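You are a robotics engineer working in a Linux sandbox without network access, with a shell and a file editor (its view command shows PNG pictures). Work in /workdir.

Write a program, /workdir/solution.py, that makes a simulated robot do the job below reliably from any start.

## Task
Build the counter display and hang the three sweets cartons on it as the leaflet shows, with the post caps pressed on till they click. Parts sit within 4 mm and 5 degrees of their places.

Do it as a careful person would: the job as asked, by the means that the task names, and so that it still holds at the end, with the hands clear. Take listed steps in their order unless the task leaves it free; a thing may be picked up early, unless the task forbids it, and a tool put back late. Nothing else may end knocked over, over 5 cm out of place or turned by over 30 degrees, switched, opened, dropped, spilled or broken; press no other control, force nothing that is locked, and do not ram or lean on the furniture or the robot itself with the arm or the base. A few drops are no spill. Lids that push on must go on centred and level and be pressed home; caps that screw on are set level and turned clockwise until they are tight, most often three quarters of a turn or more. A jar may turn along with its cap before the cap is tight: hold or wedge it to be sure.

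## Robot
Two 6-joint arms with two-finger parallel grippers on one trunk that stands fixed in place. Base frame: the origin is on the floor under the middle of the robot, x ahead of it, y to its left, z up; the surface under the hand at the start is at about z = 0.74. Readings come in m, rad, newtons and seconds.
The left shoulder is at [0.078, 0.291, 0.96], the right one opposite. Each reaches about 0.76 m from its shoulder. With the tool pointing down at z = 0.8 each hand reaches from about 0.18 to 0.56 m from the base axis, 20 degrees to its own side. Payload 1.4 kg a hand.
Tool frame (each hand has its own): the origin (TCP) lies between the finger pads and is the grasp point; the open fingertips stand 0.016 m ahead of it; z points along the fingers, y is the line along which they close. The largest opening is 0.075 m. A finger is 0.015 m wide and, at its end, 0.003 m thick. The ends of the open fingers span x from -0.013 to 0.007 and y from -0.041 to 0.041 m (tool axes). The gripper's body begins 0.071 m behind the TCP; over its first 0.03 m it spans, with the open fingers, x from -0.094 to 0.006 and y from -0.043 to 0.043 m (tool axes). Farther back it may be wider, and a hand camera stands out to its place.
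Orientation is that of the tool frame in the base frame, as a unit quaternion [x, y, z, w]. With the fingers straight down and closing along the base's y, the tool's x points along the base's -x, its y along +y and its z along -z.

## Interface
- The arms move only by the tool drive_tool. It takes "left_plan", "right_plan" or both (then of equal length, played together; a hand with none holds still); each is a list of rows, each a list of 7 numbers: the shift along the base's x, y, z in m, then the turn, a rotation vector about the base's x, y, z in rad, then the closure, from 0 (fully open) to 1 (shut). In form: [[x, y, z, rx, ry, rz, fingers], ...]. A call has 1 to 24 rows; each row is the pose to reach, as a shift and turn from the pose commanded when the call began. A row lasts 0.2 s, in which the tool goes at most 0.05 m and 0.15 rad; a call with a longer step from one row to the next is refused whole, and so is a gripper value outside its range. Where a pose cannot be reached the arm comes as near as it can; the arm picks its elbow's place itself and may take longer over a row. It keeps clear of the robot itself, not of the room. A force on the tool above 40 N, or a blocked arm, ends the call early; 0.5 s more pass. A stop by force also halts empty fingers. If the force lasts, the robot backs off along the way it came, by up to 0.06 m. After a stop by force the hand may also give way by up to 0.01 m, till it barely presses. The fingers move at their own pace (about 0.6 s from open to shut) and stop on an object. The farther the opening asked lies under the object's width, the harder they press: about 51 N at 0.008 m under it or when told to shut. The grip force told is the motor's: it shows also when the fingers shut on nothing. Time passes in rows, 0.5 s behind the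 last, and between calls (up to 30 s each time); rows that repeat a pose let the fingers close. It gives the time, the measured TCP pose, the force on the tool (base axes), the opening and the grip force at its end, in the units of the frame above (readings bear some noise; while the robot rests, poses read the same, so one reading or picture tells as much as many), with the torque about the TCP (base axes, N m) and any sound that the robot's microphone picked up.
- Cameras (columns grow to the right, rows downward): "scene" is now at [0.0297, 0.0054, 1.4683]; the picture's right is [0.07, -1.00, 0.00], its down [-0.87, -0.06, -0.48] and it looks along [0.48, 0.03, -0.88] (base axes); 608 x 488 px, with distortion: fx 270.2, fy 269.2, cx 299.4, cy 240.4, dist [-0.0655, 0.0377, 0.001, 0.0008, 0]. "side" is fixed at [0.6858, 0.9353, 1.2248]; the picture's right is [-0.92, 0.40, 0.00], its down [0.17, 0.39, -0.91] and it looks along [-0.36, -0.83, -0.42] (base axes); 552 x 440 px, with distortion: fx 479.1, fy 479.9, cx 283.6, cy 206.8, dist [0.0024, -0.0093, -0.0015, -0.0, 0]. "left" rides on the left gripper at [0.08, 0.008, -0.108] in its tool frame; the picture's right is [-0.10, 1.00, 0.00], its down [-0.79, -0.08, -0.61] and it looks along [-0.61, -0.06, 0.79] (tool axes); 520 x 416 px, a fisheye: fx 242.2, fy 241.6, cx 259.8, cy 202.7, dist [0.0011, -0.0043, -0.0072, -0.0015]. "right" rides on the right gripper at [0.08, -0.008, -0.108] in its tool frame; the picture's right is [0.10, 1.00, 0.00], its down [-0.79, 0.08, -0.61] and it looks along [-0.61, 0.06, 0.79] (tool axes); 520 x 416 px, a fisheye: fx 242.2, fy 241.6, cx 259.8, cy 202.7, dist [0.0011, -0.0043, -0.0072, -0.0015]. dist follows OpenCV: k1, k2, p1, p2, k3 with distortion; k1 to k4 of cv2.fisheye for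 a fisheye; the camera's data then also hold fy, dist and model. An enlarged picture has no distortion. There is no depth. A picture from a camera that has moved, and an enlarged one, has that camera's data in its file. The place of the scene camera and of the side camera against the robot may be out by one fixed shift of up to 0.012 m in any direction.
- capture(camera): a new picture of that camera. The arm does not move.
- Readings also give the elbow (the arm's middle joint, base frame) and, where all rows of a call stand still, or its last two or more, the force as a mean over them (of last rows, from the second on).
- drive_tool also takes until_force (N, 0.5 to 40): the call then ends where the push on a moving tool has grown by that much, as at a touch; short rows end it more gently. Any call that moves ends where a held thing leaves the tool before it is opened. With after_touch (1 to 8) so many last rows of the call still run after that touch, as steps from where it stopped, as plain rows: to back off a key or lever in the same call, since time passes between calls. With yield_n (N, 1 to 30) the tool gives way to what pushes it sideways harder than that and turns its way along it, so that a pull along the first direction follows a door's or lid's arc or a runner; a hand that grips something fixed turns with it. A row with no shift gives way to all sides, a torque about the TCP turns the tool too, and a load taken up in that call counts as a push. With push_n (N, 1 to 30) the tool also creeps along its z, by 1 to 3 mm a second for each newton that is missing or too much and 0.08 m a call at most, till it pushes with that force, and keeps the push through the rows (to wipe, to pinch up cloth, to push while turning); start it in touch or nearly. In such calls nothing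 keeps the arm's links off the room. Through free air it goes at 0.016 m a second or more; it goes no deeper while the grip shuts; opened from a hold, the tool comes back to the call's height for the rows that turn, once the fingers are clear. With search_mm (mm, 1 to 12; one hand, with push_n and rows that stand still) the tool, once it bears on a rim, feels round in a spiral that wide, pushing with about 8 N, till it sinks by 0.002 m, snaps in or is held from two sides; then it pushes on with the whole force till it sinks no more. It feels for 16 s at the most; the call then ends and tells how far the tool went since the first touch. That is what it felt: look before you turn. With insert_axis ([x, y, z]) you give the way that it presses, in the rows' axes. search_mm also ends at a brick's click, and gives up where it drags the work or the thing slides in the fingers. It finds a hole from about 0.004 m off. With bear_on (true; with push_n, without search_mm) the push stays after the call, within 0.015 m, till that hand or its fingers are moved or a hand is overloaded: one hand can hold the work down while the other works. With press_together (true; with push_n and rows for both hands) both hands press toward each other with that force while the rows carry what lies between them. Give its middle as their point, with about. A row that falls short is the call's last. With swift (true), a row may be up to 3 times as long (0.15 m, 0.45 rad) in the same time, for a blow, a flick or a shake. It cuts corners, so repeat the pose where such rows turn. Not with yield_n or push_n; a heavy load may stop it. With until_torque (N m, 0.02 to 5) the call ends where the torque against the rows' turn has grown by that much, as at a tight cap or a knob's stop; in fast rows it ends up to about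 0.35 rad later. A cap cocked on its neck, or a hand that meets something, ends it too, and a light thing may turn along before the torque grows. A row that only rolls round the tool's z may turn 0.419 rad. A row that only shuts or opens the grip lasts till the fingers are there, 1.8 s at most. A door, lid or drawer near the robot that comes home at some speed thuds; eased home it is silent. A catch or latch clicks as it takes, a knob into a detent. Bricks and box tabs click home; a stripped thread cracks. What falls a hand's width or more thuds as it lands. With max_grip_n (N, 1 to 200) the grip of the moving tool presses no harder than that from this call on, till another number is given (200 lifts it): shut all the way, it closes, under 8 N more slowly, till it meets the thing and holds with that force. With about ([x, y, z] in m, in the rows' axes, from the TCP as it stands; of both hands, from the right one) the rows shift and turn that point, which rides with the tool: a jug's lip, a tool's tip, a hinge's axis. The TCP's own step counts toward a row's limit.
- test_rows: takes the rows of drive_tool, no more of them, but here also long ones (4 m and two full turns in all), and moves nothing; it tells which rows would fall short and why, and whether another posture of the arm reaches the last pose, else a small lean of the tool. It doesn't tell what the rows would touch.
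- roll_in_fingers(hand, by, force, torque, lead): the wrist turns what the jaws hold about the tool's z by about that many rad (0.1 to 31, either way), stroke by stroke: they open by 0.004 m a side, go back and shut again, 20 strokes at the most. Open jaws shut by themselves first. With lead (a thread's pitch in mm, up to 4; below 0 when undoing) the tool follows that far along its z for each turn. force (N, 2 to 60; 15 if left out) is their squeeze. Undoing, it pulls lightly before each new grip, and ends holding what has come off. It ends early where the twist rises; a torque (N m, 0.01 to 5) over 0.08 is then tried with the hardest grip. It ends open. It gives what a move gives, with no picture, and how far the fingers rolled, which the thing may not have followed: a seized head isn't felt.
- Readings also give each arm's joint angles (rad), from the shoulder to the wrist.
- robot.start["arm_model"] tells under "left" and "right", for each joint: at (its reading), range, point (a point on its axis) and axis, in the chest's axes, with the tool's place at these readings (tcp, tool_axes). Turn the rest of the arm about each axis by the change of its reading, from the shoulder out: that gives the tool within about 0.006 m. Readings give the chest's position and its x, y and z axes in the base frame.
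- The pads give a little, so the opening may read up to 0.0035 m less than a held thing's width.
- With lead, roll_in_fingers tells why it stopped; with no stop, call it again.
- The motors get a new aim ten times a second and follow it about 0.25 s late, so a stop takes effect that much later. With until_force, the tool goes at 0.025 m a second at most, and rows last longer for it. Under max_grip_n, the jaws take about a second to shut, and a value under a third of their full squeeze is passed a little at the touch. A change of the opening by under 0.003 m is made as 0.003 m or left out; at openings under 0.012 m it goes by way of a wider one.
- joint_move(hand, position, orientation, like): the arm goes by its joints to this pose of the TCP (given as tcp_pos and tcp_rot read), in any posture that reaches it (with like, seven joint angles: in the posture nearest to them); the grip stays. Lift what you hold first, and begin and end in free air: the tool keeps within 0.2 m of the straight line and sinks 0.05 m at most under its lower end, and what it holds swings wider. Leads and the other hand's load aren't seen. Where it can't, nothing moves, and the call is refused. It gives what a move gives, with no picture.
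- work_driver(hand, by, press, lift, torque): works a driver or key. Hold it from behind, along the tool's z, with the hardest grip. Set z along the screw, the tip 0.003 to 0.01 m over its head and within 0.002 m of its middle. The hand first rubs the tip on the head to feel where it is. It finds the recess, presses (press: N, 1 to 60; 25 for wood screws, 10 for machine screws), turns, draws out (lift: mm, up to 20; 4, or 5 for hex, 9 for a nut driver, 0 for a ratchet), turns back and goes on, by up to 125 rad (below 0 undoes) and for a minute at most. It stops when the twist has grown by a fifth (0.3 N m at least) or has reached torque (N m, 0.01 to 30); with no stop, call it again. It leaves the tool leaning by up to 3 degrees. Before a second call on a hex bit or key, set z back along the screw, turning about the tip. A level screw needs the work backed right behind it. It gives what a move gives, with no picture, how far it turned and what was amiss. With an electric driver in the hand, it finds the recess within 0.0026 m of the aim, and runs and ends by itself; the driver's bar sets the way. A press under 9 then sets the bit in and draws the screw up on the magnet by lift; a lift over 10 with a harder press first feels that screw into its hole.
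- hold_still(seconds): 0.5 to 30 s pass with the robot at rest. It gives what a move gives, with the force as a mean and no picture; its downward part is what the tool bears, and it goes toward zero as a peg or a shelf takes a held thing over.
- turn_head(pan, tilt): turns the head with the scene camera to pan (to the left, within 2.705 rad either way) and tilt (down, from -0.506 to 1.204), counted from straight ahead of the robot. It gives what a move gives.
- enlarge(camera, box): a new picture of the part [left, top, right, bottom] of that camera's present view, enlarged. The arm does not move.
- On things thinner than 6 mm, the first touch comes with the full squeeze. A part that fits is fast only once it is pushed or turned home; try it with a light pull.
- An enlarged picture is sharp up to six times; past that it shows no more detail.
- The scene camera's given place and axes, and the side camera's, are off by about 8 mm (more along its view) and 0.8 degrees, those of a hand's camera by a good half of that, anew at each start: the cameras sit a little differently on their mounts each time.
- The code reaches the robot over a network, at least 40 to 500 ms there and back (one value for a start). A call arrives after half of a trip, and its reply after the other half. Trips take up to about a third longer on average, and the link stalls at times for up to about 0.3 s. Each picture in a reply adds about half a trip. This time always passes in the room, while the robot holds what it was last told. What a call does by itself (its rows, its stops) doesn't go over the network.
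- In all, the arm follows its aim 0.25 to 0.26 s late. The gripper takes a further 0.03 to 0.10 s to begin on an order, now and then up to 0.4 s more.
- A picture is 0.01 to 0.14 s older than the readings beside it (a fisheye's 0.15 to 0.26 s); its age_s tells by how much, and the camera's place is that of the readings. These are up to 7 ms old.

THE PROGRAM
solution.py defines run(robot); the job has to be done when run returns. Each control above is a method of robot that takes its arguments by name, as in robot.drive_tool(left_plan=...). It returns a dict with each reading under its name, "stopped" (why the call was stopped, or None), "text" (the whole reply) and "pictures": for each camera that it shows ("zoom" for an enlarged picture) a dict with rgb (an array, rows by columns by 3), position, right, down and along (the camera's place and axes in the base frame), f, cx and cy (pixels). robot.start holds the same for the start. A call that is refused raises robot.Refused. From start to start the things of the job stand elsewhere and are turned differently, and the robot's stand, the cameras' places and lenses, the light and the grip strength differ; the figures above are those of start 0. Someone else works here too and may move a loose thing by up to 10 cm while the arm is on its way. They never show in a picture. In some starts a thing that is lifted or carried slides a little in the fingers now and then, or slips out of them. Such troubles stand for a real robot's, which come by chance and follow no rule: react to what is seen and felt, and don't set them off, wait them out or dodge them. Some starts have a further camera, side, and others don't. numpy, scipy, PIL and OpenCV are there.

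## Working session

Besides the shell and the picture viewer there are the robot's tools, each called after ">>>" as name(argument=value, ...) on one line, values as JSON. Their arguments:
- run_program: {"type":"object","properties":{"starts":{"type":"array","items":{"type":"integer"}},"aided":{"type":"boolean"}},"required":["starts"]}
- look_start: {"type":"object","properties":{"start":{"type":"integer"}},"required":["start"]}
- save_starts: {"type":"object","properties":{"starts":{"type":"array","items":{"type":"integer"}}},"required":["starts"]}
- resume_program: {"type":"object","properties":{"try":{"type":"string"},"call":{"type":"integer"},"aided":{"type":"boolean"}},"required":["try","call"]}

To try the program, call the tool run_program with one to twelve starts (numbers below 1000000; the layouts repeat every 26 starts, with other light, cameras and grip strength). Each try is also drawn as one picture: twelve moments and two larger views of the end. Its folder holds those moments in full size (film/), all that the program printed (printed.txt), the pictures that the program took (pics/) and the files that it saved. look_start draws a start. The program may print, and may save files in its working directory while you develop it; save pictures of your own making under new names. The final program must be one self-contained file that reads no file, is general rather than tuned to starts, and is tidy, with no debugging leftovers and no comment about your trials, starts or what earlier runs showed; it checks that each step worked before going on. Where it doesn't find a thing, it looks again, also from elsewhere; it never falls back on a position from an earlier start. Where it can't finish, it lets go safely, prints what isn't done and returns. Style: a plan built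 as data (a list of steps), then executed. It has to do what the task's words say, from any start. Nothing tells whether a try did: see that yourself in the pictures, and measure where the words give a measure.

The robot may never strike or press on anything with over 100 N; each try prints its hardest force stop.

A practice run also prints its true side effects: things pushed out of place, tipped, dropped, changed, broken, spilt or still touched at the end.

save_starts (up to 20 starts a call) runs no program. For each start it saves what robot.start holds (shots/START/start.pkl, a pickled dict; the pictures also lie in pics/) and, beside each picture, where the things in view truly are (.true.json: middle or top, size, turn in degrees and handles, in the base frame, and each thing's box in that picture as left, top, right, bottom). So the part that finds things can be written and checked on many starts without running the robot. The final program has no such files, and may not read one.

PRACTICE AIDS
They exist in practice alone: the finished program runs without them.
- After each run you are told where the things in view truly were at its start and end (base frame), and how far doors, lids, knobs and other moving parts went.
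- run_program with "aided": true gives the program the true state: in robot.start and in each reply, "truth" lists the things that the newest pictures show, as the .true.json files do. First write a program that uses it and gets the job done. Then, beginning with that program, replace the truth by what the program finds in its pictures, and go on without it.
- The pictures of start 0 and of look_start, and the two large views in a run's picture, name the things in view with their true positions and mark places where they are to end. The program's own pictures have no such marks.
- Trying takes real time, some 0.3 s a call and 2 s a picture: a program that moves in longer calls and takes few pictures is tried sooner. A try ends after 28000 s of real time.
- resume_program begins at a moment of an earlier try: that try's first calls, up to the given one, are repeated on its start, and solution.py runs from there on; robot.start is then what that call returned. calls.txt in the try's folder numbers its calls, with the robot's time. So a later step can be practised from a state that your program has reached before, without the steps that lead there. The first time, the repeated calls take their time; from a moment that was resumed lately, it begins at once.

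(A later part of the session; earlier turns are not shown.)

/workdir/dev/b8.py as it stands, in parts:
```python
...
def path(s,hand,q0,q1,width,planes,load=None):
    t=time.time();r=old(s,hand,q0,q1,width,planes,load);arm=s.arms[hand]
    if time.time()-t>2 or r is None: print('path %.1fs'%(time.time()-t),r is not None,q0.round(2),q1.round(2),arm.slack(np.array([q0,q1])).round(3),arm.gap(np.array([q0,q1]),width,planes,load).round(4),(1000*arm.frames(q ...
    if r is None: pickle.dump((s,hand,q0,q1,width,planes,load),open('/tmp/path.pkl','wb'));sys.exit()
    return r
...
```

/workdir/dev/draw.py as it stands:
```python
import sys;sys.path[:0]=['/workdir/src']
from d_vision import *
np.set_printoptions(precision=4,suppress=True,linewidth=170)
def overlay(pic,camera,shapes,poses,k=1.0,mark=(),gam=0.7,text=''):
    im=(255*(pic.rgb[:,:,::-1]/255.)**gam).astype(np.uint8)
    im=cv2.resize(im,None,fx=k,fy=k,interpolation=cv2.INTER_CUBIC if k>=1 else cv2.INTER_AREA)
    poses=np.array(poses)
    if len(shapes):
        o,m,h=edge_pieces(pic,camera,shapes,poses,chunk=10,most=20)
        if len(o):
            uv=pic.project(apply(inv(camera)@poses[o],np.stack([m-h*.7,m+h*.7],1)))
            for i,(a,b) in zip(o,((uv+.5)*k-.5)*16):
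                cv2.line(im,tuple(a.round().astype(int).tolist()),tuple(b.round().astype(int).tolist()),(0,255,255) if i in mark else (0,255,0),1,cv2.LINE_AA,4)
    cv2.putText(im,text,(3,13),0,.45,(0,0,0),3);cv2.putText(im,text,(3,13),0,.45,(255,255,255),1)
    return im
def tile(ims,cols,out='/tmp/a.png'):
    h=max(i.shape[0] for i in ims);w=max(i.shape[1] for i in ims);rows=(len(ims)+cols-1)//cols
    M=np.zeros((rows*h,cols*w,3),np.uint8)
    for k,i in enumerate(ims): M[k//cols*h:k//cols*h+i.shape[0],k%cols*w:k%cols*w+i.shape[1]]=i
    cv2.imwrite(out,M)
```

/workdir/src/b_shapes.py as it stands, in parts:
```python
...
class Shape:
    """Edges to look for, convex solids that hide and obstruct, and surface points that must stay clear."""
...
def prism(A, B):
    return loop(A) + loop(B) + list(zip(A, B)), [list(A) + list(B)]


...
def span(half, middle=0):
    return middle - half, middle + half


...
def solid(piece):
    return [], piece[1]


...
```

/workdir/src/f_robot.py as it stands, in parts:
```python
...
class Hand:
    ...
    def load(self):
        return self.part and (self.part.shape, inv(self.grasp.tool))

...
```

```bash
cd /workdir && sed -n 1,290p src/g_job.py
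```

```text
from f_robot import *  # DEV


# ---------------------------------------------------------------- keeping track of the parts

# Left-hand tool poses in the base frame (mm, then lean, heading and roll in degrees); the right hand's are mirrored.
LOOKOUTS = [(300, 250, 1000, 0, 0, 0), (350, 200, 970, 20, -50, 20), (330, 120, 980, 10, 40, -50), (380, 280, 960, 5, -20, -70)]
FOUND = 0.15


def ball(middle, radius):
    return middle + radius * np.vstack([np.zeros(3), np.eye(3), -np.eye(3)])


def nearest_same(part, T, like):
    """Pose T, turned so that the part looks the same and comes nearest to the pose like."""
    return max((T @ same for same in SAME[part.kind]), key=lambda S: np.trace(S[:3, :3].T @ like[:3, :3]))


def doubt(part, frame, spread):
    """Covariance of a part's pose about its middle, from the spread of its shifts and turns in a frame of its own."""
    middle = inv(frame) @ pose(part.shape.centre)
    J = untwist(inv(middle) @ twist(1e-5 * np.eye(6)) @ middle).T / 1e-5 * spread
    return J @ J.T


def in_fingers(hand):
    return doubt(hand.part, hand.grasp.tool, sigmas((4, 1, 4), (1.2, 5, 1.2)))


def in_place(part):
    """How a part may sit in its fixture or in the display."""
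    shift, angle = {"foot": (0.7, 0.15), "post": (0.7, 0.7), "hook": (1.5, 1.5), "cap": (1.5, 2), "carton": (4, 4)}.get(part.kind, (1.5, 1))
    return doubt(part, np.eye(4), sigmas(shift, angle))


class Eyes:
    """Finds the parts and measures where they are."""

    def __init__(self, rig):
        self.rig, self.world, self.hands = rig, rig.world, rig.hands

    def lookout(self, hand, k):
        x, y, z, lean, heading, roll = LOOKOUTS[k]
        side = hand.arm.side
        T = inv(self.world.kit) @ at(x, side * y, z, rot(Z, side * heading * DEG) @ rot(Y, -lean * DEG) @ rot(Z, side * roll * DEG) @ DOWN)
        if hand.arm.gap(hand.arm.solve(T)[None], OPEN, self.world.planes(hand.index))[0] < 0.02:
            return []
        hand.travel_to(T)
        return self.rig.look(hand)[1]

    def survey(self):
        """Finds the head's place and the loose things, and learns each arm's errors."""
        tiles = self.rig.tiles()
        self.rig.fit_head(tiles, sigmas(3, 0.5))
        views = self.rig.head_views(tiles)
        self.locate_lost(views)
        for hand in self.hands:
            views += [view for k in range(len(LOOKOUTS)) for view in self.lookout(hand, k)]
            hand.park()
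        for part in self.world.loose():
            self.recognise(part, views)
        self.locate_lost(views)

    def lost(self):
        return [p for p in self.world.parts if p.pose is None]

    def locate_lost(self, views):
        """Looks for each lost part in the seats of its kind, and lying anywhere."""
        for part in self.lost():
            bodies = self.world.standing()
            seats = self.world.free_seats(part)
            options = [(*confirm(part, self.world.as_built(seat).pose, views, bodies), seat) for seat in seats]
            if not any(score > 2 * FOUND for score, _, _ in options):
                options.append((*search(part, views, bodies), None))
            score, T, seat = max(options, key=lambda option: option[0])
            if score > FOUND:
                part.lay(T, seat)
            TRACE.found(self, part)  # DEV

    def recognise(self, part, views):
        """Finds a loose part anew near where it was; if it is not there, it counts as lost."""
        score, T = identify(part, part.middle, views, self.world.standing([part]))
        if score > FOUND:
            part.lay(nearest_same(part, T, part.pose))
        else:
            part.lose()
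        TRACE.found(self, part, score, views)  # DEV

    def gone(self, part, view):
        """Whether a view shows bare ground where a loose part should be."""
        patch = view.patch(part, part.middle, 1.7 * part.shape.radius, self.world.standing([part]))
        return part.colour != "metal" and outline_votes(part.shape, part.pose[None], [patch])[0] < -0.2

    def glance(self):
        """Looks whether the loose things are still where they were, and finds those that are not."""
        view, = self.rig.head_views([self.rig.capture("scene")])
        moved = [part for part in self.world.loose() if self.gone(part, view)]
        for part in moved:
            TRACE.say("gone", part.name)  # DEV
            part.lose()
        if moved:
            self.find_lost()

    def find_lost(self):
        """Searches from the head, then from the free hands."""
        for hand in self.hands:
            hand.park()
        views = self.rig.head_views(self.rig.tiles())
        for part in self.world.loose():
            if any(self.gone(part, view) for view in views):
                self.recognise(part, views)
        self.locate_lost(views)
        for hand in self.hands if not any(hand.part for hand in self.hands) else ():
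            for k in range(len(LOOKOUTS)):
                if self.lost():
                    views += self.lookout(hand, k)
                    self.locate_lost(views)
            hand.park()

    def measure(self, hand, part, point):
        """Looks closely at a part that the hand is about to take at point, or has just left."""
        if part.seat.name == "table":
            self.recognise(part, self.rig.look(hand, spots=[ball(part.middle, min(part.shape.radius * 1.4, 0.1))], unsure=[part])[1])
        elif all(self.rig.look(hand, {part: wide * in_place(part)}, [ball(point, 0.04)])[0][part] < SURE for wide in (1, 16)):
            part.lose()
        if part.pose is None:
            raise Trouble(f"the {part.name} is not where it was")

    def check_hold(self, hand, seat=None):
        """Measures how the part sits in the fingers, and where the parts stand that make the seat."""
        part, mates = hand.part, self.world.mates(seat) if seat else []
        mine, spots = apply(part.pose, part.shape.points), []
        for mate in mates:
            theirs = apply(mate.pose, mate.shape.points)
            apart = norm(mine[:, None] - theirs, axis=2)
            close = apart < apart.min() + 0.022
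            spots.append(np.vstack([mine[close.any(1)], theirs[close.any(0)]]))
        for wide, enough in ((1, 0.42), (10, 0.36), (1, SURE)):
            doubts = {part: wide * in_fingers(hand), **{mate: in_place(mate) for mate in mates}}
            quality, views = self.rig.look(hand, doubts, spots or [mine[::7]])
            if not quality[part] < enough:
                return
            if wide > 1:
                self.seek_in_hand(hand, views)
        raise Trouble(f"the {part.name} is not to be made out in the {hand.name} hand")

    def seek_in_hand(self, hand, views):
        """Finds a part that has slid or swung far in the fingers, or has turned flat to the pads."""
        part, grasp, tool = hand.part, hand.grasp.tool, hand.tool
        closing = grasp[:3, 1]
        flat = Rotation.align_vectors([np.sign(closing) * (np.abs(closing) == np.abs(closing).max())], [closing])[0].as_matrix()
        holds = [grasp, pose(grasp[:3, 3], flat @ grasp[:3, :3])][:1 + (hand.grasp.skew > 4 * DEG)]
        moves = [at(x, 0, z + 8) @ turn(Y, a) @ at(z=-8) for a in (0, -15, 15, -30, 30, -50, 50, -75, 75)
                 for x, z in ((0, 0), (12, 0), (-12, 0), (0, 12))[:4 if abs(a) < 20 else 1]]
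        bodies = self.world.standing([part])
        fits = [fit_part(part, tool @ move @ inv(hold), views, bodies, sigmas(4, 5)) for hold in holds for move in moves]
        T, match = max(fits, key=lambda fit: fit[1])
        TRACE.say("seek in hand", round(match, 2), (step_between(part.pose, T) / sigmas(1, 1)).round())  # DEV
        if match > 0.4:
            part.pose, hand.grasp = T, replace(hand.grasp, tool=inv(T) @ tool)


# ---------------------------------------------------------------- handling the parts

# Shifts (mm) with which one try after another aims at a seat.
NUDGES = [(0, 0), (0, 0), (0, 0.8), (0, -0.8), (0.8, 0), (-0.8, 0), (1, 1), (-1, -1)]


class Handler:
    """Picks parts up, passes them from hand to hand and puts them into seats."""

    def __init__(self, rig, eyes):
        self.rig, self.eyes, self.world, self.hands = rig, eyes, rig.world, rig.hands

    def holder(self, part):
        return next((hand for hand in self.hands if hand.part is part), None)

    def close_in(self, hand, part, grasp, back):
        """From the stand-off to the grasp; shuts the fingers."""
        T = part.pose @ grasp.tool
        hand.aim = hand.read
        stopped = hand.slide(T @ pose(0.8 * back), T, until_force=12)
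        if hand.off(T) < 5 * MM:
            if not stopped:
                hand.settle(T, 1.3 * MM)
            if hand.take(part, grasp):
                return
        hand.slide(T @ pose(back))
        raise Trouble(f"the {hand.name} hand did not get hold of the {part.name}")

    def pick(self, hand, part, grasp):
        """Takes a part out of its seat, unless a close look shows that it lies otherwise than the grasp needs."""
        self.hands[1 - hand.index].park()
        back = self.world.reach(part, replace(part.seat, pose=part.pose), grasp[None])[1][0]
        expected = part.pose
        hand.travel_to(part.pose @ grasp.tool @ pose(back), opening(grasp.width))
        self.eyes.measure(hand, part, apply(part.pose, grasp.tool[:3, 3]))
        seat = replace(part.seat, pose=part.pose)
        if same_pose(part, expected, part.pose, 2 * MM, 2.5 * DEG) or (
                same_pose(part, expected, part.pose, 8 * MM, 12 * DEG) and np.isfinite(self.world.reach(part, seat, grasp[None])[0][0])):
            self.close_in(hand, part, grasp, back)
            hand.slide(*[T @ grasp.tool for T in seat.poses()[1:]])
            self.eyes.check_hold(hand)

    def hand_over(self, giver, leg):
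        part, taker = giver.part, self.hands[1 - giver.index]
        taker.park()
        giver.travel_to(leg.seat.pose @ giver.grasp.tool)
        self.eyes.check_hold(giver)
        back = self.world.meeting(part, leg.seat.pose, leg.taker, leg.grasp)[1]
        away = self.world.meeting(part, leg.seat.pose, leg.grasp, leg.taker)[1]
        taker.travel_to(part.pose @ leg.taker.tool @ pose(back), opening(leg.taker.width))
        spots = [ball(apply(part.pose, leg.taker.tool[:3, 3]), 0.05)]
        if self.rig.look(taker, {part: doubt(part, pose(part.shape.centre), sigmas(3, 2.5))}, spots)[0][part] < SURE:
            raise Trouble(f"the {taker.name} hand does not see the {part.name}")
        self.close_in(taker, part, leg.taker, back)
        giver.let_go()
        giver.slide(giver.tool @ pose(away))
        giver.park()
        self.eyes.check_hold(taker)

    def line_up(self, hand, seat, nudge):
        """Brings the held part to the start of its way into a seat. Gives the tool's poses along that way."""
        for _ in range(3):
            if seat.name != "table":
                self.eyes.check_hold(hand, seat)
            way = [at(*nudge) @ T @ hand.grasp.tool for T in self.world.as_built(seat).poses()[::-1]]
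            corners = apply(inv(hand.grasp.tool), hand.part.shape.corners)
            heights = corners @ way[0][2, :3]
            near = hand.off(way[0], corners) < 7 * MM
            hand.settle(way[0], (1.2 if seat.mouth else 3) * MM, corners[heights < heights.min() + 0.02])
            if near:
                break
        return way

    def pass_rim(self, hand, seat, way):
        """Lowers the part a little past the seat's rim. While it catches there, it is rubbed round in wider circles."""
        depth = min(12, seat.mouth + 1)
        T = at(z=seat.mouth - depth) @ way[-1]
        middle = pose(apply(T @ inv(hand.grasp.tool), hand.part.shape.centre))
        hand.slide(*way[1:-1], T, step=0.008)
        for radius in (2.5, 5, None):
            sunk = depth - hand.above(T) / MM
            TRACE.say("probe", round(sunk, 1))  # DEV
            if sunk > min(6, seat.mouth / 2.5) or not radius:
                return bool(sunk > min(6, seat.mouth / 2.5))
            hand.slide(*[middle @ at(radius * np.cos(a), radius * np.sin(a)) @ turn(Z, 0.4 * radius * np.cos(3 * a)) @ inv(middle) @ T
                         for a in np.arange(9) * np.pi / 4], T)

    def enter(self, hand, seat, way):
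        """Takes the part along the way into the seat. Tells whether it went in."""
        if seat.mouth:
            if not self.pass_rim(hand, seat, way):
                return False
        elif len(way) > 2:
            if hand.slide(*way[1:-1], until_force=6) or hand.off(way[-2]) > 6 * MM:
                return False
            hand.settle(way[-2], 1.3 * MM)
        if seat.name.startswith("top"):
            return self.press_on(hand, way[-1])
        stopped = hand.slide(way[-1], until_force=10)
        for force in (2, 5):
            if not stopped and hand.above(way[-1]) > 2.5 * MM:
                hand.press(way[-1], force)
        TRACE.say("entered", round(hand.above(way[-1]) / MM, 1))  # DEV
        return hand.above(way[-1]) < (4 * MM if seat.name != "table" else 0.015)

    def press_on(self, hand, T):
        """Presses a cap straight down, harder and harder, till it clicks."""
        clicks = self.rig.clicks
        for force in (7, 13, 17, 21, 25, 29, 33):
            hand.press(T, force)
            TRACE.say("cap", force, (1000 * step_between(T, hand.tool)).round(1), hand.reading("force"))  # DEV
            if self.rig.clicks > clicks or hand.off(T) > 0.016:
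                break
        hand.part.clicked = self.rig.clicks > clicks
        hand.press(T, 0)
        return hand.part.clicked

    def put(self, hand, leg):
        """Brings the held part into a seat, lets go, backs off and looks at it."""
        part, seat = hand.part, leg.seat
        back = self.world.reach(part, seat, leg.grasp[None])[1][0]
        self.hands[1 - hand.index].park()
        hand.travel_to(self.world.as_built(seat).poses()[-1] @ hand.grasp.tool)
        for nudge in NUDGES:
            way = self.line_up(hand, seat, nudge)
            if self.enter(hand, seat, way):
                break
```

```bash
cd /workdir && sed -n 291,511p src/g_job.py; cat dev/tracing.py dev/bench2.py dev/main_dev.py dev/main_resume.py dev/tr.sh
```

```text
            hand.slide(*way[-2::-1])
        else:
            raise Trouble(f"the {part.name} does not go into place")
        hand.let_go()
        seat = SEATS.get(seat.name, seat)
        part.lay(nearest_same(part, self.world.as_built(seat).pose, seat.pose), seat)
        point = hand.tool[:3, 3]
        hand.slide(hand.tool @ pose(back), step=0.008)
        self.eyes.measure(hand, part, point)

    def route(self, part, goal, without=()):
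        hand = self.holder(part)
        return self.world.route(part, hand.grasp[None] if hand else self.world.pickups(part, without), goal, without)

    def bring(self, part, goal, leg=None):
        """Takes a part to the goal seat, by way of other seats or the other hand where one grasp will not do."""
        for _ in range(12):
            hand = self.holder(part)
            if not leg or hand and not (hand.index == leg.grasp.hand
                                        and same_pose(part, inv(hand.grasp.tool), inv(leg.grasp.tool), 2 * MM, 3 * DEG)):
                leg = self.route(part, goal)
            TRACE.leg(self, part, leg)  # DEV
            if leg is None:
                raise Trouble(f"no way to bring the {part.name} there")
            if not hand:
                self.pick(self.hands[leg.grasp.hand], part, leg.grasp)
                leg = leg if self.holder(part) else None
            elif leg.taker is not None:
                self.hand_over(hand, leg)
            else:
                self.put(hand, leg)
                if leg.final:
                    return
                leg = None
        raise Trouble(f"the {part.name} does not get any nearer")

    def get_rid(self, hand):
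        """Puts down whatever the hand holds, wherever it can."""
        if hand.part and (leg := self.world.riddance(hand.part, hand.grasp)):
            self.put(hand, leg)


# ---------------------------------------------------------------- the job

@dataclass(frozen=True)
class Step:
    words: str
    kind: str
    goal: str
    colour: str = None

    def takes(self, part):
        return part.kind == self.kind and self.colour in (None, part.colour)


PLAN = [
    Step("the left post into the foot", "post", "socket 0"),
    Step("the right post into the foot", "post", "socket 1"),
    Step("the plain pegboard into the grooves", "plain", "grooves plain"),
    Step("the notched pegboard into the grooves", "notched", "grooves notched"),
    Step("the left hook into its notch", "hook", "notch 0"),
    Step("the middle hook into its notch", "hook", "notch 1"),
    Step("the right hook into its notch", "hook", "notch 2"),
    Step("the sign into the grooves", "sign", "grooves sign"),
    Step("the left cap onto its post", "cap", "top 0"),
    Step("the right cap onto its post", "cap", "top 1"),
    Step("the red carton onto the left hook", "carton", "peg 0", "red"),
    Step("the yellow carton onto the middle hook", "carton", "peg 1", "yellow"),
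    Step("the pink carton onto the right hook", "carton", "peg 2", "pink"),
]
MOST_SETBACKS = 8


class Job:
    def __init__(self, robot, plan):
        self.plan, self.finished, self.checks = plan, set(), collections.Counter()
        self.rig = Rig(robot)
        self.world, self.hands = self.rig.world, self.rig.hands
        self.eyes = Eyes(self.rig)
        self.handler = Handler(self.rig, self.eyes)
        self.world.parts += [Part(f"{step.colour} carton", "carton", None, None, step.colour) for step in plan if step.colour]
        self.world.parts += [Part("cap", "cap", None, None, "black") for step in plan if step.kind == "cap"]

    def undone(self):
        return [step for step in self.plan if step not in self.finished or not self.world.in_seat(step.goal)]

    def sits_well(self, part):
        TRACE.say("sits", part.name, (step_between(self.world.as_built(part.seat).pose @ pose(part.shape.centre), nearest_same(part, part.pose, part.seat.pose) @ pose(part.shape.centre)) / sigmas(1, 1)).round(1))  # DEV
        return part.clicked if part.kind == "cap" else same_pose(part, self.world.as_built(part.seat).pose, part.pose, 3.5 * MM, 4.5 * DEG)

    def goal_of(self, part):
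        steps = [step for step in self.plan if step.takes(part)]
        return SEATS[min(steps, key=lambda step: norm(SEATS[step.goal].pose[:3, 3] - part.middle)).goal]

    def put_aside(self, part, helps=lambda: True):
        """Moves a loose part to a better place, one at which helps() holds."""
        T, seat = part.pose, part.seat
        for leg in self.world.asides(part, self.goal_of(part)):
            part.lay(leg.seat.pose)
            good = helps()
            part.lay(T, seat)
            if good:
                self.handler.bring(part, leg.seat, replace(leg, final=True))
                return True
        return False

    def clear_behind(self):
        """Moves the loose things that the display would shut in, each when it is easiest to get at."""
        for part in self.world.loose():
            if part.kind in SET_DOWN and part.middle[0] > -0.06 and (later := self.world.built().hardship(part)) > 2.8:
                now, soon = self.world.hardship(part), self.world.built(["post"]).hardship(part)
                TRACE.say("behind", part.name, "%.1f %.1f %.1f" % (now, soon, later))  # DEV
                if now < later - 0.7 and (now < soon + 0.3 or all(self.world.in_seat(f"socket {i}") for i in (0, 1))):
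                    self.put_aside(part)

    def clear_way(self, part, goal):
        """Moves a loose thing that stands in the way of a part."""
        others = [p for p in self.world.loose() if p is not part and p.kind in SET_DOWN]
        others.sort(key=lambda p: min(norm(p.middle - part.middle), norm(p.middle - goal.pose[:3, 3])))
        for count in (1, 2, 3):
            for group in itertools.combinations(others[:5 - count // 2], count):
                if self.handler.route(part, goal, group):
                    for blocker in group:
                        TRACE.say("blocker", blocker.name)  # DEV
                        if self.put_aside(blocker, lambda: self.handler.route(part, goal, [p for p in group if p is not blocker])):
                            return
        raise Trouble(f"there is no way to get at the {part.name}")

    def candidates(self, step):
        """The parts that could be used for a step, the handiest first."""
        used = [self.world.in_seat(other.goal) for other in self.finished if other is not step]
        spare = [p for p in self.world.parts if step.takes(p) and p not in used]
        if any(p.pose is None for p in spare):
            self.eyes.find_lost()
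        spare = [p for p in spare if p.pose is not None]
        if not spare:
            raise Trouble(f"no {step.kind} is to be found")
        return sorted(spare, key=lambda p: (p is not self.world.in_seat(step.goal), self.handler.holder(p) is None, -p.middle[1]))

    def do(self, step):
        """Works on a step: it is finished only once the part has been seen to sit well."""
        goal, part = SEATS[step.goal], self.world.in_seat(step.goal)
        self.finished.discard(step)
        if part and step.takes(part):
            self.checks[step] += 1
            if self.sits_well(part) or self.checks[step] > 2 and part.kind != "cap":
                return self.finished.add(step)
        for hand in self.hands:
            if hand.part and not step.takes(hand.part):
                self.handler.get_rid(hand)
        self.eyes.glance()
        if step.kind in ("post", "plain") and not any(hand.part for hand in self.hands):
            self.clear_behind()
        parts = self.candidates(step)
        if self.world.in_seat(step.goal) is not part:
            return
        for part in parts:
            if leg := self.handler.route(part, goal):
                return self.handler.bring(part, goal, leg)
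            if hand := self.handler.holder(part):
                return self.handler.get_rid(hand)
        self.clear_way(parts[0], goal)

    def inspect(self):
        """Looks the finished display over from the head, with the hands out of the way."""
        for hand in self.hands:
            hand.park()
        views = self.rig.head_views([self.rig.enlarge("scene", self.rig.head_picture, apply(inv(self.rig.head), ball(at(z=140)[:3, 3], 0.15)))])
        for part in [self.world.in_seat(step.goal) for step in self.plan if step.kind == "carton"]:
            score = confirm(part, part.pose, views, self.world.standing([part]))[0]
            TRACE.found(self, part)  # DEV
            if score < FOUND:
                part.lose()
                raise Trouble(f"the {part.name} no longer hangs on its hook")

    def recover(self):
        """Gets the free hands clear, and finds what has been lost."""
        for hand in self.hands:
            hand.withdraw()
        if self.eyes.lost():
            self.eyes.find_lost()

    def execute(self):
        """Does the first step that is still to do, again and again, and gives up after too many setbacks on one."""
        setbacks = collections.Counter()
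        chores = [self.eyes.survey]
        while max(setbacks.values(), default=0) < MOST_SETBACKS:
            step = next(iter(self.undone()), None)
            self.world.whim = 0.5 * setbacks[step]
            try:
                if chores:
                    chores.pop()()
                elif step:
                    setbacks[step] or TRACE.save(self, str(self.plan.index(step)))  # DEV
                    setbacks[step] += 0.5
                    self.do(step)
                else:
                    return self.inspect()
            except Trouble as trouble:
                print(f"Setback: {trouble}.")
                TRACE.say("TROUBLE", trouble)  # DEV
                setbacks[step] += 0.5
                chores.append(self.recover)

    def leave(self):
        """Puts down what is held and takes the hands away."""
        for hand in self.hands:
            for action in (lambda: self.handler.get_rid(hand), hand.withdraw):
                with contextlib.suppress(Trouble):
                    action()


def run(robot):
    try:
        job = Job(robot, PLAN)
    except Trouble as trouble:
        return print(f"Nothing is done: {trouble}.")
    job.execute()
    job.leave()
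    for step in job.undone():
        print(f"Not done: {step.words}.")
import sys,os,time,pickle,copy
from draw import *
NAMES={'post':'grooved post','plain':'plain pegboard','notched':'notched pegboard','sign':'header sign','hook':'display hook','cap':'post cap','carton':'sweets carton','foot':'stand foot'}
class Trace:
    def __init__(s): s.n=0;s.k=0;s.t0=time.time();s.truth=[];s.K=None;s.f=None;s.t=0
    def say(s,*a):
        if s.f is None: s.f=open('trace.txt','a',buffering=1)
        print('[%d %.0f/%.0f]'%(s.n,s.t,time.time()-s.t0),*a,file=s.f)
    def call(s,rig,control,args,reply):
        s.n+=1;s.t=reply.get('time_s',s.t)
        with open('replies.pkl','ab') as f: pickle.dump((s.n,control,args,{k:v for k,v in reply.items() if k!='pictures'},{c:{k:v for k,v in d.items() if k!='rgb'} for c,d in reply.get('pictures',{}).items()}),f)
        if reply.get('truth'):
            s.truth=reply['truth']
            if s.K is None:
                c=[t['centre'] for t in s.truth if t['name']=='plain pegboard']
                if c: s.K=pose([c[0][0]+.03,c[0][1]-.315,.749])
        if control=='drive_tool':
            h='left' if 'left_plan' in args else 'right';o={k:v for k,v in args.items() if 'plan' not in k}
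            snd=[l for l in reply['text'].split('\n') if 'sound' in l.lower() or 'heard' in l.lower()]
            if o or reply['stopped'] or snd: s.say('   drive',h,len(args[h+'_plan']),o,'F',reply[h+'_force'],'w',reply[h+'_width'],reply[h+'_finger_force'],reply['stopped'] or '',*snd)
    def drove(s,hand,postures,options):
        s.last=step_between(hand.arm.frames(postures[-1])[-1],hand.arm.frames(hand.joints)[-1])
        s.say('      miss',hand.name[0],len(postures),(s.last[:3]*1000).round(1).tolist(),(s.last[3:]/DEG).round(1).tolist(),'dq',((hand.joints-postures[-1])/DEG).round(2).tolist())
    def err(s,part):
        if s.K is None or part.pose is None: return ''
        c=apply(part.pose,part.shape.centre+([0,0,0] if part.kind!='foot' else [0,0,-.0016]))
        ts=[t for t in s.truth if NAMES[part.kind] in t['name'] and 'tilt' in t]
        if not ts: return ''
        t=min(ts,key=lambda t:norm(apply(inv(s.K),t['centre'])-c))
        yaw=(np.arctan2(part.pose[1,1],part.pose[0,1])/DEG-t['yaw']+90)%180-90
        return 'ERR%s yaw%.0f tilt %.0f/%d'%((1000*(c-apply(inv(s.K),t['centre']))).round(1).tolist(),yaw,np.arccos(part.pose[2,2].clip(-1,1))/DEG,t['tilt'])
    def look(s,rig,hand,pics,cameras,shapes,poses,found,fit,doubts,quality):
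        s.k+=1;sd=np.sqrt(np.diag(np.linalg.inv(fit.information)))
        u=np.array([1e3]*3+[57.3]*3);f=lambda v:'['+' '.join('%.1f'%a for a in v*u)+']'
        out='look%03d %s m%.2f/%d cam%s'%(s.k,hand.name[0],fit.match.mean() if len(fit.match) else 0,len(fit.match),f(fit.x[:6]))
        for k,p in enumerate(doubts): out+=' | %s q%.2f d%s %s'%(p.kind,quality[p],f(fit.x[12+6*k:18+6*k]),s.err(p))
        s.say(out);os.makedirs('looks',exist_ok=True)
        tile([overlay(p,c,shapes,found,1,range(len(doubts)),text='%d'%s.k) for p,c in zip(pics,cameras)],len(pics),'looks/%03d.jpg'%s.k)
        light=[]
        for p in pics: q=copy.copy(p);q.smooth=None;light.append(q)
        pickle.dump(dict(pics=light,cameras=cameras,poses=poses,found=found,kinds=[p.kind for p in doubts],doubts=list(doubts.values()),hand=hand.index,read=hand.read,tool=hand.tool,width=hand.reading('width'),
            world=[(p.kind,p.pose,p.seat and p.seat.name,p.colour) for p in rig.world.parts],truth=s.truth,K=s.K,mat=rig.mat,mount=hand.calibration.mount,joints=[h.joints for h in rig.hands],bases=[h.arm.base for h in rig.hands],kit=rig.world.kit),open('looks/%03d.pkl'%s.k,'wb'))
    def found(s,job,part,score=None,views=()):
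        import e_finding
        s.say('found',part.name,None if part.pose is None else (1000*apply(part.pose,part.shape.centre)).round().tolist(),s.err(part),' '.join('%.2f*%.2f(t%.0f)'%(*d[:2],np.arccos(d[4][2,2])/DEG) for d in sorted(e_finding.DEBUG,key=lambda d:-d[0]*d[1])[:3]))
        best=sorted(e_finding.DEBUG,key=lambda d:-d[0]*d[1])[:1]
        for d in best:
            os.makedirs('looks',exist_ok=True);s.k+=1
            tile([overlay(v.pic,v.camera,[part.shape],[d[4]],1,[0],text='%d'%s.k) for v in d[5]],len(d[5]),'looks/%03d.jpg'%s.k)
        e_finding.DEBUG.clear()
    def leg(s,job,part,leg):
        if leg is None: return s.say('leg',part.name,None)
        g=leg.grasp;s.say('leg',part.name,'%.1f'%leg.cost,HANDS[g.hand],'at',(1000*g.tool[:3,3]).round().tolist(),'z',g.tool[:3,2].round(2).tolist(),'w%.0f'%(g.width*1000),'->',leg.seat.name,(1000*leg.seat.pose[:3,3]).round().tolist())
    def save(s,job,name):
        robot=job.rig.robot;job.rig.robot=None;reply=job.rig.reply;job.rig.reply=None
        pickle.dump((job,s.K,s.n),open('state_%s.pkl'%name,'wb'));job.rig.robot=robot;job.rig.reply=reply;s.say('STATE',name,'call',s.n)
    def load(s,robot,path):
        job,s.K,s.n=pickle.load(open(path,'rb'));job.rig.robot=robot;job.rig.reply=robot.start;return job
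TRACE=Trace()
# whole job logic with a perfect fake robot
from bench1 import loose_of,layout,kit_of
import sys,time
from g_job import *
import g_job,f_robot,tracing
log=[]
class Quiet:
    def __getattr__(s,k): return lambda *a,**kw:None
    def say(s,*a):
        if a[0] in('behind','blocker','TROUBLE'): log.append('<%s>'%' '.join(map(str,a)))
    def leg(s,h,part,leg):
        if leg is not None and h.holder(part) and (not leg.final or leg.cost>4): log.append('%s:%s>%s(%.0f)'%(part.name.split()[0],HANDS[leg.grasp.hand][0],leg.seat.name,leg.cost))
g_job.print=lambda *a:None
g_job.TRACE=f_robot.TRACE=Quiet()
class FCal:
    def __init__(s,arm): s.arm=arm
    def true_joints(s,r): return r
    def read_joints(s,r): return r
    def tool(s,r): return s.arm.frames(r)[-1]
class FHand(Hand):
    read=None
    def __init__(s,rig,i):
        s.rig,s.index,s.name,s.arm=rig,i,HANDS[i],rig.world.arms[i];s.calibration=FCal(s.arm);s.local=np.eye(4);s.read=s.aim=PARKED;s.closure=0;s.part=s.grasp=None;s.w=None
    def reading(s,w): return s.w if s.closure==1 else (1-s.closure)*OPEN
    def drive(s,postures,**o):
        s.read=s.aim=postures[-1];s.rig.rows+=len(postures)+2.5*(1+len(postures)//24)
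        if s.part: s.part.pose=s.tool@inv(s.grasp.tool)
    def press(s,T,f): s.rig.clicks+=1
    def fingers(s,c,**o): s.closure=c
    def take(s,part,g): s.w=float(g.width);return Hand.take(s,part,g)
class FRig:
    def __init__(s,K):
        s.world=World(K);s.world.parts=[Part(n,k,SEATS[t].pose,SEATS[t],c) for n,k,c,t in PACKED];s.hands=[FHand(s,0),FHand(s,1)];s.clicks=0;s.rows=0
    def look(s,h,doubts=(),spots=(),unsure=()): s.rows+=8;return {p:1 for p in doubts},[]
g_job.Rig=FRig
for m in ('survey','glance','recognise'): setattr(Eyes,m,lambda *a:None)
Job.inspect=lambda s:[h.park() for h in s.hands]
_find=Wayfinder.find
def find(s):
    t=time.time();r=_find(s)
    if s.room<.0199 or time.time()-t>4: log.append('<path %.0fs room %.0f n%s>'%(time.time()-t,s.room*1e3,r is not None and len(r)))
    return r
Wayfinder.find=find
def make(i):
    tr=layout(i);K=kit_of(tr);job=Job(K,PLAN);w=job.world;w.parts=w.parts[:9]+loose_of(tr,K)
    for p in w.parts[9:]: p.name=p.name.replace('post ','')
    return job
if __name__=='__main__':
    for i in map(int,sys.argv[1:]):
        log.clear();t=time.time();job=make(i);job.execute();K=job.world.kit
        print(i,'(%.3f %.2f)'%tuple(K[:2,3]),'%.0fs rows %.0fs'%(time.time()-t,job.rig.rows*.2),*log,'UNDONE %s'%job.undone()[0].goal if job.undone() else '',flush=True)
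import sys; sys.path[:0]=['/workdir/src','/workdir/dev']
from g_job import *
import sys; sys.path[:0]=['/workdir/src','/workdir/dev']
from g_job import *
def run(robot):
    path,last=open('/workdir/dev/resume.txt').read().split()
    job=TRACE.load(robot,'/workdir/runs/'+path);Eyes.survey=lambda self:None
    job.plan=PLAN[:int(last)];job.execute();job.leave()
#!/bin/bash
# tr.sh RUN FROM TO : trace lines between call numbers
awk -v a=$2 -v b=$3 '{n=substr($1,2)+0} n>=a&&n<=b' /workdir/runs/$1/trace.txt | sed 's/stopped in row/STOP/; s/ (\(left\|right\) hand): the force on the tool changed.*//; s/ dq .*//; s/  */ /g; s/\/[0-9]*\]/]/; s/, /,/g' | cut -c1-${4:-190}
```

```bash
cd /workdir && cat solution.py | head -60; cat runs/016_start39/printed.txt | cut -c1-200 | head -60; grep -c . runs/015_start*/trace.txt; grep -h TROUBLE runs/015_start*/trace.txt | cut -c1-150
```

```text
import sys,time,pickle; sys.path[:0]=['/workdir/src','/workdir/dev']
from g_job import *
def run(robot):
    r=robot.start;T=links(-1,np.linspace(read_joints(r,'right'),PARKED,23))[-1]
    r=robot.drive_tool(right_plan=np.c_[step_between(T[0],T[1:]),np.zeros(22)].tolist())
    arm=Arm('left',np.eye(4));q0=read_joints(r,'left');rng=np.random.default_rng(0);t0=time.time();out=[]
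    n=200000;P=pose(rng.uniform([.12,-.25,.75],[.45,.55,1.05],(n,3)),Rotation.random(n,rng).as_matrix());P=P[P[:,2,2]<.3]
    Q=arm.solve(P);Q=Q[arm.slack(Q)>.03][:6000]
    g=arm.gap(Q,.06,TRUNK.planes);Q=Q[(g>-.01)&((g<.035)|(rng.random(len(g))<.2))]
    for k,q in enumerate(Q):
        if time.time()-t0>330: break
        w=(.075,.03)[int(time.time()-t0>165)]
        if abs(r['left_width']-w)>.01: r=robot.drive_tool(left_plan=[[0]*6+[1-w/.075]])
        s=1-(1-np.arange(1,17)/16)**2.2;qs=q0+s[:,None]*(q-q0);T=links(1,np.vstack([q0,qs]))[-1]
        try: a=robot.test_rows(left_plan=np.c_[step_between(T[0],T[1:]),np.full(16,1-w/.075)].tolist())
        except robot.Refused as e: a={'text':'REFUSED '+str(e)}
        out.append((qs,w,a))
    pickle.dump(out,open('tests.pkl','wb'));print(len(out))
1271
runs/015_start39/trace.txt:474
runs/015_start47/trace.txt:463
runs/015_start54/trace.txt:387
runs/015_start66/trace.txt:512
[380 551/535] TROUBLE the cap is not where it was
[471 680/654] TROUBLE the left arm did not get through: None
[477 693/663] TROUBLE the yellow carton is not where it was
[490 711/679] TROUBLE the left arm did not get through: None
[494 725/687] TROUBLE the left arm did not get through: None
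[499 742/696] TROUBLE the left arm did not get through: None
[506 757/707] TROUBLE the yellow carton is not where it was
[523 780/726] TROUBLE the left hand did not get hold of the yellow carton
[527 793/733] TROUBLE the left arm did not get through: None
[336 439/424] TROUBLE the cap is not where it was
[398 523/504] TROUBLE the cap is not where it was
[413 541/521] TROUBLE the cap is not where it was
[459 602/573] TROUBLE the left hand did not get hold of the red carton
[468 623/587] TROUBLE the left hand did not get hold of the red carton
[477 644/600] TROUBLE the left hand did not get hold of the red carton
[486 665/614] TROUBLE the left hand did not get hold of the red carton
[495 687/627] TROUBLE the left hand did not get hold of the red carton
[500 705/637] TROUBLE the left arm did not get through: None
[509 726/653] TROUBLE the left hand did not get hold of the red carton
[518 746/667] TROUBLE the left hand did not get hold of the red carton
[361 501/486] TROUBLE the cap is not where it was
[374 515/501] TROUBLE the cap is not where it was
[387 528/517] TROUBLE the cap is not where it was
[400 542/532] TROUBLE the cap is not where it was
[413 555/546] TROUBLE the cap is not where it was
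[426 568/560] TROUBLE the cap is not where it was
[439 582/574] TROUBLE the cap is not where it was
[452 596/590] TROUBLE the cap is not where it was
[93 135/138] TROUBLE the plain pegboard slipped out of the left hand
[477 687/663] TROUBLE the left hand did not get hold of the cap
[486 707/676] TROUBLE the left hand did not get hold of the cap
[495 726/689] TROUBLE the left hand did not get hold of the cap
[504 744/701] TROUBLE the left hand did not get hold of the cap
[513 763/713] TROUBLE the left hand did not get hold of the cap
[522 782/725] TROUBLE the left hand did not get hold of the cap
[531 800/736] TROUBLE the left hand did not get hold of the cap
[540 818/748] TROUBLE the left hand did not get hold of the cap
```

```bash
cd /workdir && cp dev/main_dev.py solution.py && cat dev/k0.py dev/k1.py; python3 -c "
import pickle
o=pickle.load(open('runs/016_start39/tests.pkl','rb'))
for x in o[:3]+o[700:702]: print(x[2]['text'][:400]);print()
"
```

```text
import pickle,numpy as np
from scipy.spatial.transform import Rotation as Rot
np.set_printoptions(precision=4,suppress=True,linewidth=150)
for i in (0,2,7):
  s=pickle.load(open(f'../shots/{i}/start.pkl','rb'))
  for h in ('left','right'):
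    m=s['arm_model'][h]
    P=np.array(m['point']);A=np.array(m['axis']);q=np.array(m['at'])
    tcp=np.array(m['tcp']);R=np.array(m['tool_axes']).T
    ref=np.array([0,0,0,np.pi/2,np.pi/2,np.pi/2,0])
    for j in range(6,-1,-1):
        if j==2: continue
        r=Rot.from_rotvec(A[j]/np.linalg.norm(A[j])*(ref[j]-q[j])).as_matrix()
        P[j+1:]=(P[j+1:]-P[j])@r.T+P[j];A[j+1:]=A[j+1:]@r.T
        tcp=r@(tcp-P[j])+P[j];R=r@R
    print(h);print(np.c_[P,A][[0,1,3,4,5,6]]);print(tcp,R.ravel())
from kin import *
# panel entry: tool closing along x, leaning in the y-z plane
for fx,fy in [(0.365,0.13),(0.415,0.08),(0.415,-0.07),(0.465,0.13),(0.465,-0.07),(0.515,0.13),(0.515,0.08),(0.515,-0.02)]:
  print('foot',fx,fy)
  for side in ('left','right'):
   for sg in (1,-1):
    for off in (0,0.06 if side=='left' else -0.06):
     out=[]
     for lean in range(-70,71,10):
        R=rot(X,np.radians(lean))@rot(Z,sg*np.pi/2)@DOWN
        top=0
        zs=[z for z in np.arange(0.84,1.15,0.005) if margin(side,pose([fx+0.035,fy+off,z],R))>0.05]
        out.append('%3d-%3d'%(round(zs[0]*100),round(zs[-1]*100)) if zs else '   -   ')
     if any(o.strip()!='-' for o in out): print(side[0],'%2d %5.2f'%(sg,off),' '.join(out))
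every row is in reach

every row is in reach

every row is in reach

every row is in reach

every row is in reach
```

```bash
cd /workdir && cat > dev/k2.py <<'E'
import sys,pickle,re;sys.path[:0]=['/workdir/src','/workdir/dev']
from g_job import *
o=pickle.load(open('/workdir/runs/016_start39/tests.pkl','rb'))
print(collections.Counter(re.sub(r'[\d.]+','#',x[2]['text'])[:170] for x in o).most_common(6))
arm=Arm('left',np.eye(4))
bad=np.array(['body' in x[2]['text'] or 'itself' in x[2]['text'] for x in o]);ok=np.array([x[2]['text'].startswith('every') for x in o])
def ev(G,name):
    g=np.array([arm.gap(x[0],x[1],G.planes).min() for x in o])
    print(name,'bad&free',(bad&(g>0)).sum(),np.sort(g[bad])[-8:].round(4)*1000,'ok&blocked',(ok&(g<0)).sum(),'of',bad.sum(),ok.sum());return g
def beam(x,lo,hi,c):
    sec=[(-100,lo),(x-c,lo),(x,lo+c),(x,hi-c),(x-c,hi),(-100,hi)]
    return solid(prism(*[[(a,y,z) for a,z in sec] for y in (-478,478)]))
ev(TRUNK,'trunk')
for x,hi,c in((160,870,12),(160,870,0.1),(158,868,12),(162,872,14),(156,866,10),(164,874,16)):
    ev(Shape(beam(x,775,hi,c),solid(box((-65,40),span(65),(848,1400)))),str((x,hi,c)))
E
python3 dev/k2.py
```

```text
[('every row is in reach', 1033), ("left hand would fall short: row #, #, #, #, #, #, # (row #: the arm would meet the robot's body; short by # m and # rad; no clear posture reaches the last pose from here)", 25), ("left hand would fall short: row #, #, #, #, # (row #: the arm would meet the robot's body; short by # m and # rad; no clear posture reaches the last pose from here; it do", 24), ("left hand would fall short: row #, #, #, #, #, #, #, # (row #: the arm would meet the robot's body; short by # m and # rad; no clear posture reaches the last pose from he", 24), ("left hand would fall short: row #, #,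 #, #, #, # (row #: the arm would meet the robot's body; short by # m and # rad; no clear posture reaches the last pose from here)", 20), ("left hand would fall short: row #, #, #, # (row #: the arm would meet the robot's body; short by # m and # rad; no clear posture reaches the last pose from here; it does ", 18)]
trunk bad&free 113 [17.9 18.  18.3 19.1 19.4 20.  20.2 21.3] ok&blocked 55 of 218 1033
(160, 870, 12) bad&free 2 [-2.  -1.8 -1.5 -1.  -0.7 -0.1  1.7  8.1] ok&blocked 238 of 218 1033
(160, 870, 0.1) bad&free 1 [-3.7 -2.9 -2.6 -2.  -2.  -1.8 -0.7  8.1] ok&blocked 262 of 218 1033
(158, 868, 12) bad&free 7 [-0.9  1.   1.   1.1  1.3  2.1  4.5  8.1] ok&blocked 220 of 218 1033
(162, 872, 14) bad&free 2 [-3.2 -3.2 -3.  -2.7 -2.1 -2.   0.3  8.1] ok&blocked 250 of 218 1033
(156, 866, 10) bad&free 10 [1.1 2.4 2.5 3.  3.3 3.9 5.9 8.1] ok&blocked 209 of 218 1033
(164, 874, 16) bad&free 1 [-4.9 -4.7 -4.6 -4.6 -3.6 -2.  -1.2  8.1] ok&blocked 266 of 218 1033
```

```bash
cd /workdir && cat dev/j0.py | head -12; cat > dev/k3.py <<'E'
import sys,pickle,re,glob
def replies(run):
    with open(run+'/replies.pkl','rb') as f:
        while True:
            try: yield pickle.load(f)
            except EOFError: return
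for run in sorted(glob.glob('/workdir/runs/%s'%sys.argv[1])):
    try:
        for n,c,a,r,p in replies(run):
            for l in r['text'].split('\n'):
                if 'reach' in l or 'short' in l or 'meet' in l: print(run[-11:],n,l[:int(sys.argv[2])])
    except FileNotFoundError: pass
E
python3 dev/k3.py '01[1-5]*' 170 | head -50
```

```text
from draw import *
import pickle
def replies(run):
    out=[]
    with open(f'/workdir/runs/{run}/replies.pkl','rb') as f:
        while 1:
            try: out.append(pickle.load(f))
            except EOFError: return out
def rj(r,h): return np.array(r[h+'_joint angles'])[[0,1,3,4,5,6]]
def tcp(r,h): return pose(r[h+'_tcp_pos'],Rotation.from_quat(r[h+'_tcp_rot']).as_matrix())
if __name__=='__main__':
    R=replies(sys.argv[1]);h=sys.argv[2];side=1 if h=='left' else -1;S=pose([.06,.3*side,.96])
012_start27 41 right hand out of reach, approached as far as the arm can: row 1 (row 1: the arm can't take that pose from this posture; short by 0.019 m and 0.0 rad)
012_start27 47 right hand out of reach, approached as far as the arm can: row 2 (row 2: the arm can't take that pose from this posture; short by 0.007 m and 0.0 rad)
015_start39 471 left hand out of reach, approached as far as the arm can: row 2 (row 2: the arm would meet the robot's body; short by 0.021 m and 0.052 rad)
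015_start39 475 left hand out of reach, approached as far as the arm can: row 1 (row 1: the arm would meet the robot's body; short by 0.004 m and 0.0 rad)
015_start39 489 left hand out of reach, approached as far as the arm can: row 23 (row 23: the arm would meet the robot's body; short by 0.026 m and 0.105 rad)
015_start39 490 left hand out of reach, approached as far as the arm can: row 1 (row 1: the arm would meet the robot's body; short by 0.003 m and 0.017 rad)
015_start39 494 left hand out of reach, approached as far as the arm can: row 9 (row 9: the arm would meet the robot's body; short by 0.004 m and 0.017 rad)
015_start39 499 left hand out of reach, approached as far as the arm can: row 8 (row 8: the arm would meet the robot's body; short by 0.005 m and 0.0 rad)
015_start39 504 left hand out of reach, approached as far as the arm can: row 2 (row 2: the arm would meet the robot's body; short by 0.007 m and 0.017 rad)
015_start39 519 left hand out of reach, approached as far as the arm can: row 1 (row 1: the arm would meet the robot's body; short by 0.006 m and 0.017 rad)
015_start39 522 left hand out of reach, approached as far as the arm can: row 1 (row 1: the arm would meet the robot's body; short by 0.009 m and 0.0 rad)
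015_start39 526 left hand out of reach, approached as far as the arm can: row 24 (row 24: the arm would meet the robot's body; short by 0.014 m and 0.052 rad)
015_start39 527 left hand out of reach, approached as far as the arm can: row 1 (row 1: the arm would meet the robot's body; short by 0.017 m and 0.07 rad)
015_start47 455 left hand out of reach, approached as far as the arm can: row 10 (row 10: the arm would meet the robot's body; short by 0.009 m and 0.0 rad)
015_start47 458 left hand out of reach, approached as far as the arm can: row 1 (row 1: the arm would meet the robot's body; short by 0.011 m and 0.017 rad)
015_start47 464 left hand out of reach, approached as far as the arm can: row 11 (row 11: the arm would meet the robot's body; short by 0.004 m and 0.0 rad)
015_start47 467 left hand out of reach, approached as far as the arm can: row 2 (row 2: the arm would meet the robot's body; short by 0.008 m and 0.017 rad)
015_start47 476 left hand out of reach, approached as far as the arm can: row 3 (row 3: the arm would meet the robot's body; short by 0.003 m and 0.0 rad)
015_start47 482 left hand out of reach, approached as far as the arm can: row 13 (row 13: the arm would meet the robot's body; short by 0.008 m and 0.0 rad)
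015_start47 485 left hand out of reach, approached as far as the arm can: row 1 (row 1: the arm would meet the robot's body; short by 0.011 m and 0.0 rad)
015_start47 494 left hand out of reach, approached as far as the arm can: row 4 (row 4: the arm would meet the robot's body; short by 0.007 m and 0.0 rad)
015_start47 500 left hand out of reach, approached as far as the arm can: row 13 (row 13: the arm would meet the robot's body; short by 0.006 m and 0.0 rad)
015_start47 505 left hand out of reach, approached as far as the arm can: row 11 (row 11: the arm would meet the robot's body; short by 0.012 m and 0.017 rad)
015_start47 508 left hand out of reach, approached as far as the arm can: row 1 (row 1: the arm would meet the robot's body; short by 0.009 m and 0.017 rad)
015_start47 517 left hand out of reach, approached as far as the arm can: row 4 (row 4: the arm would meet the robot's body; short by 0.012 m and 0.0 rad)
015_start66 473 left hand out of reach, approached as far as the arm can: row 4 (row 4: the arm would meet the robot's body; short by 0.007 m and 0.017 rad)
015_start66 476 left hand out of reach, approached as far as the arm can: row 1 (row 1: the arm would meet the robot's body; short by 0.004 m and 0.017 rad)
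015_start66 477 left hand out of reach, approached as far as the arm can: row 1 (row 1: the arm would meet the robot's body; short by 0.011 m and 0.0 rad)
015_start66 482 left hand out of reach, approached as far as the arm can: row 11 (row 11: the arm would meet the robot's body; short by 0.008 m and 0.017 rad)
015_start66 485 left hand out of reach, approached as far as the arm can: row 1 (row 1: the arm would meet the robot's body; short by 0.009 m and 0.017 rad)
015_start66 486 left hand out of reach, approached as far as the arm can: row 1 (row 1: the arm would meet the robot's body; short by 0.012 m and 0.0 rad)
015_start66 491 left hand out of reach, approached as far as the arm can: row 7 (row 7: the arm would meet the robot's body; short by 0.005 m and 0.035 rad)
015_start66 494 left hand out of reach, approached as far as the arm can: row 1 (row 1: the arm would meet the robot's body; short by 0.004 m and 0.017 rad)
015_start66 495 left hand out of reach, approached as far as the arm can: row 1 (row 1: the arm would meet the robot's body; short by 0.011 m and 0.0 rad)
015_start66 500 left hand out of reach, approached as far as the arm can: row 6 (row 6: the arm would meet the robot's body; short by 0.005 m and 0.017 rad)
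015_start66 503 left hand out of reach, approached as far as the arm can: row 1 (row 1: the arm would meet the robot's body; short by 0.008 m and 0.017 rad)
015_start66 504 left hand out of reach, approached as far as the arm can: row 1 (row 1: the arm would meet the robot's body; short by 0.011 m and 0.0 rad)
015_start66 509 left hand out of reach, approached as far as the arm can: row 6 (row 6: the arm would meet the robot's body; short by 0.004 m and 0.017 rad)
015_start66 512 left hand out of reach, approached as far as the arm can: row 1 (row 1: the arm would meet the robot's body; short by 0.007 m and 0.017 rad)
015_start66 513 left hand out of reach, approached as far as the arm can: row 1 (row 1: the arm would meet the robot's body; short by 0.012 m and 0.0 rad)
015_start66 518 left hand out of reach, approached as far as the arm can: row 7 (row 7: the arm would meet the robot's body; short by 0.004 m and 0.017 rad)
015_start66 521 left hand out of reach, approached as far as the arm can: row 1 (row 1: the arm would meet the robot's body; short by 0.007 m and 0.017 rad)
015_start66 522 left hand out of reach, approached as far as the arm can: row 1 (row 1: the arm would meet the robot's body; short by 0.012 m and 0.0 rad)
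015_start66 527 left hand out of reach, approached as far as the arm can: row 3 (row 3: the arm would meet the robot's body; short by 0.005 m and 0.017 rad)
015_start66 530 left hand out of reach, approached as far as the arm can: row 1 (row 1: the arm would meet the robot's body; short by 0.004 m and 0.017 rad)
015_start66 531 left hand out of reach, approached as far as the arm can: row 1 (row 1: the arm would meet the robot's body; short by 0.009 m and 0.0 rad)
015_start66 536 left hand out of reach, approached as far as the arm can: row 4 (row 4: the arm would meet the robot's body; short by 0.005 m and 0.017 rad)
015_start66 539 left hand out of reach, approached as far as the arm can: row 1 (row 1: the arm would meet the robot's body; short by 0.012 m and 0.035 rad)
015_start66 540 left hand out of reach, approached as far as the arm can: row 1 (row 1: the arm would meet the robot's body; short by 0.012 m and 0.0 rad)
```

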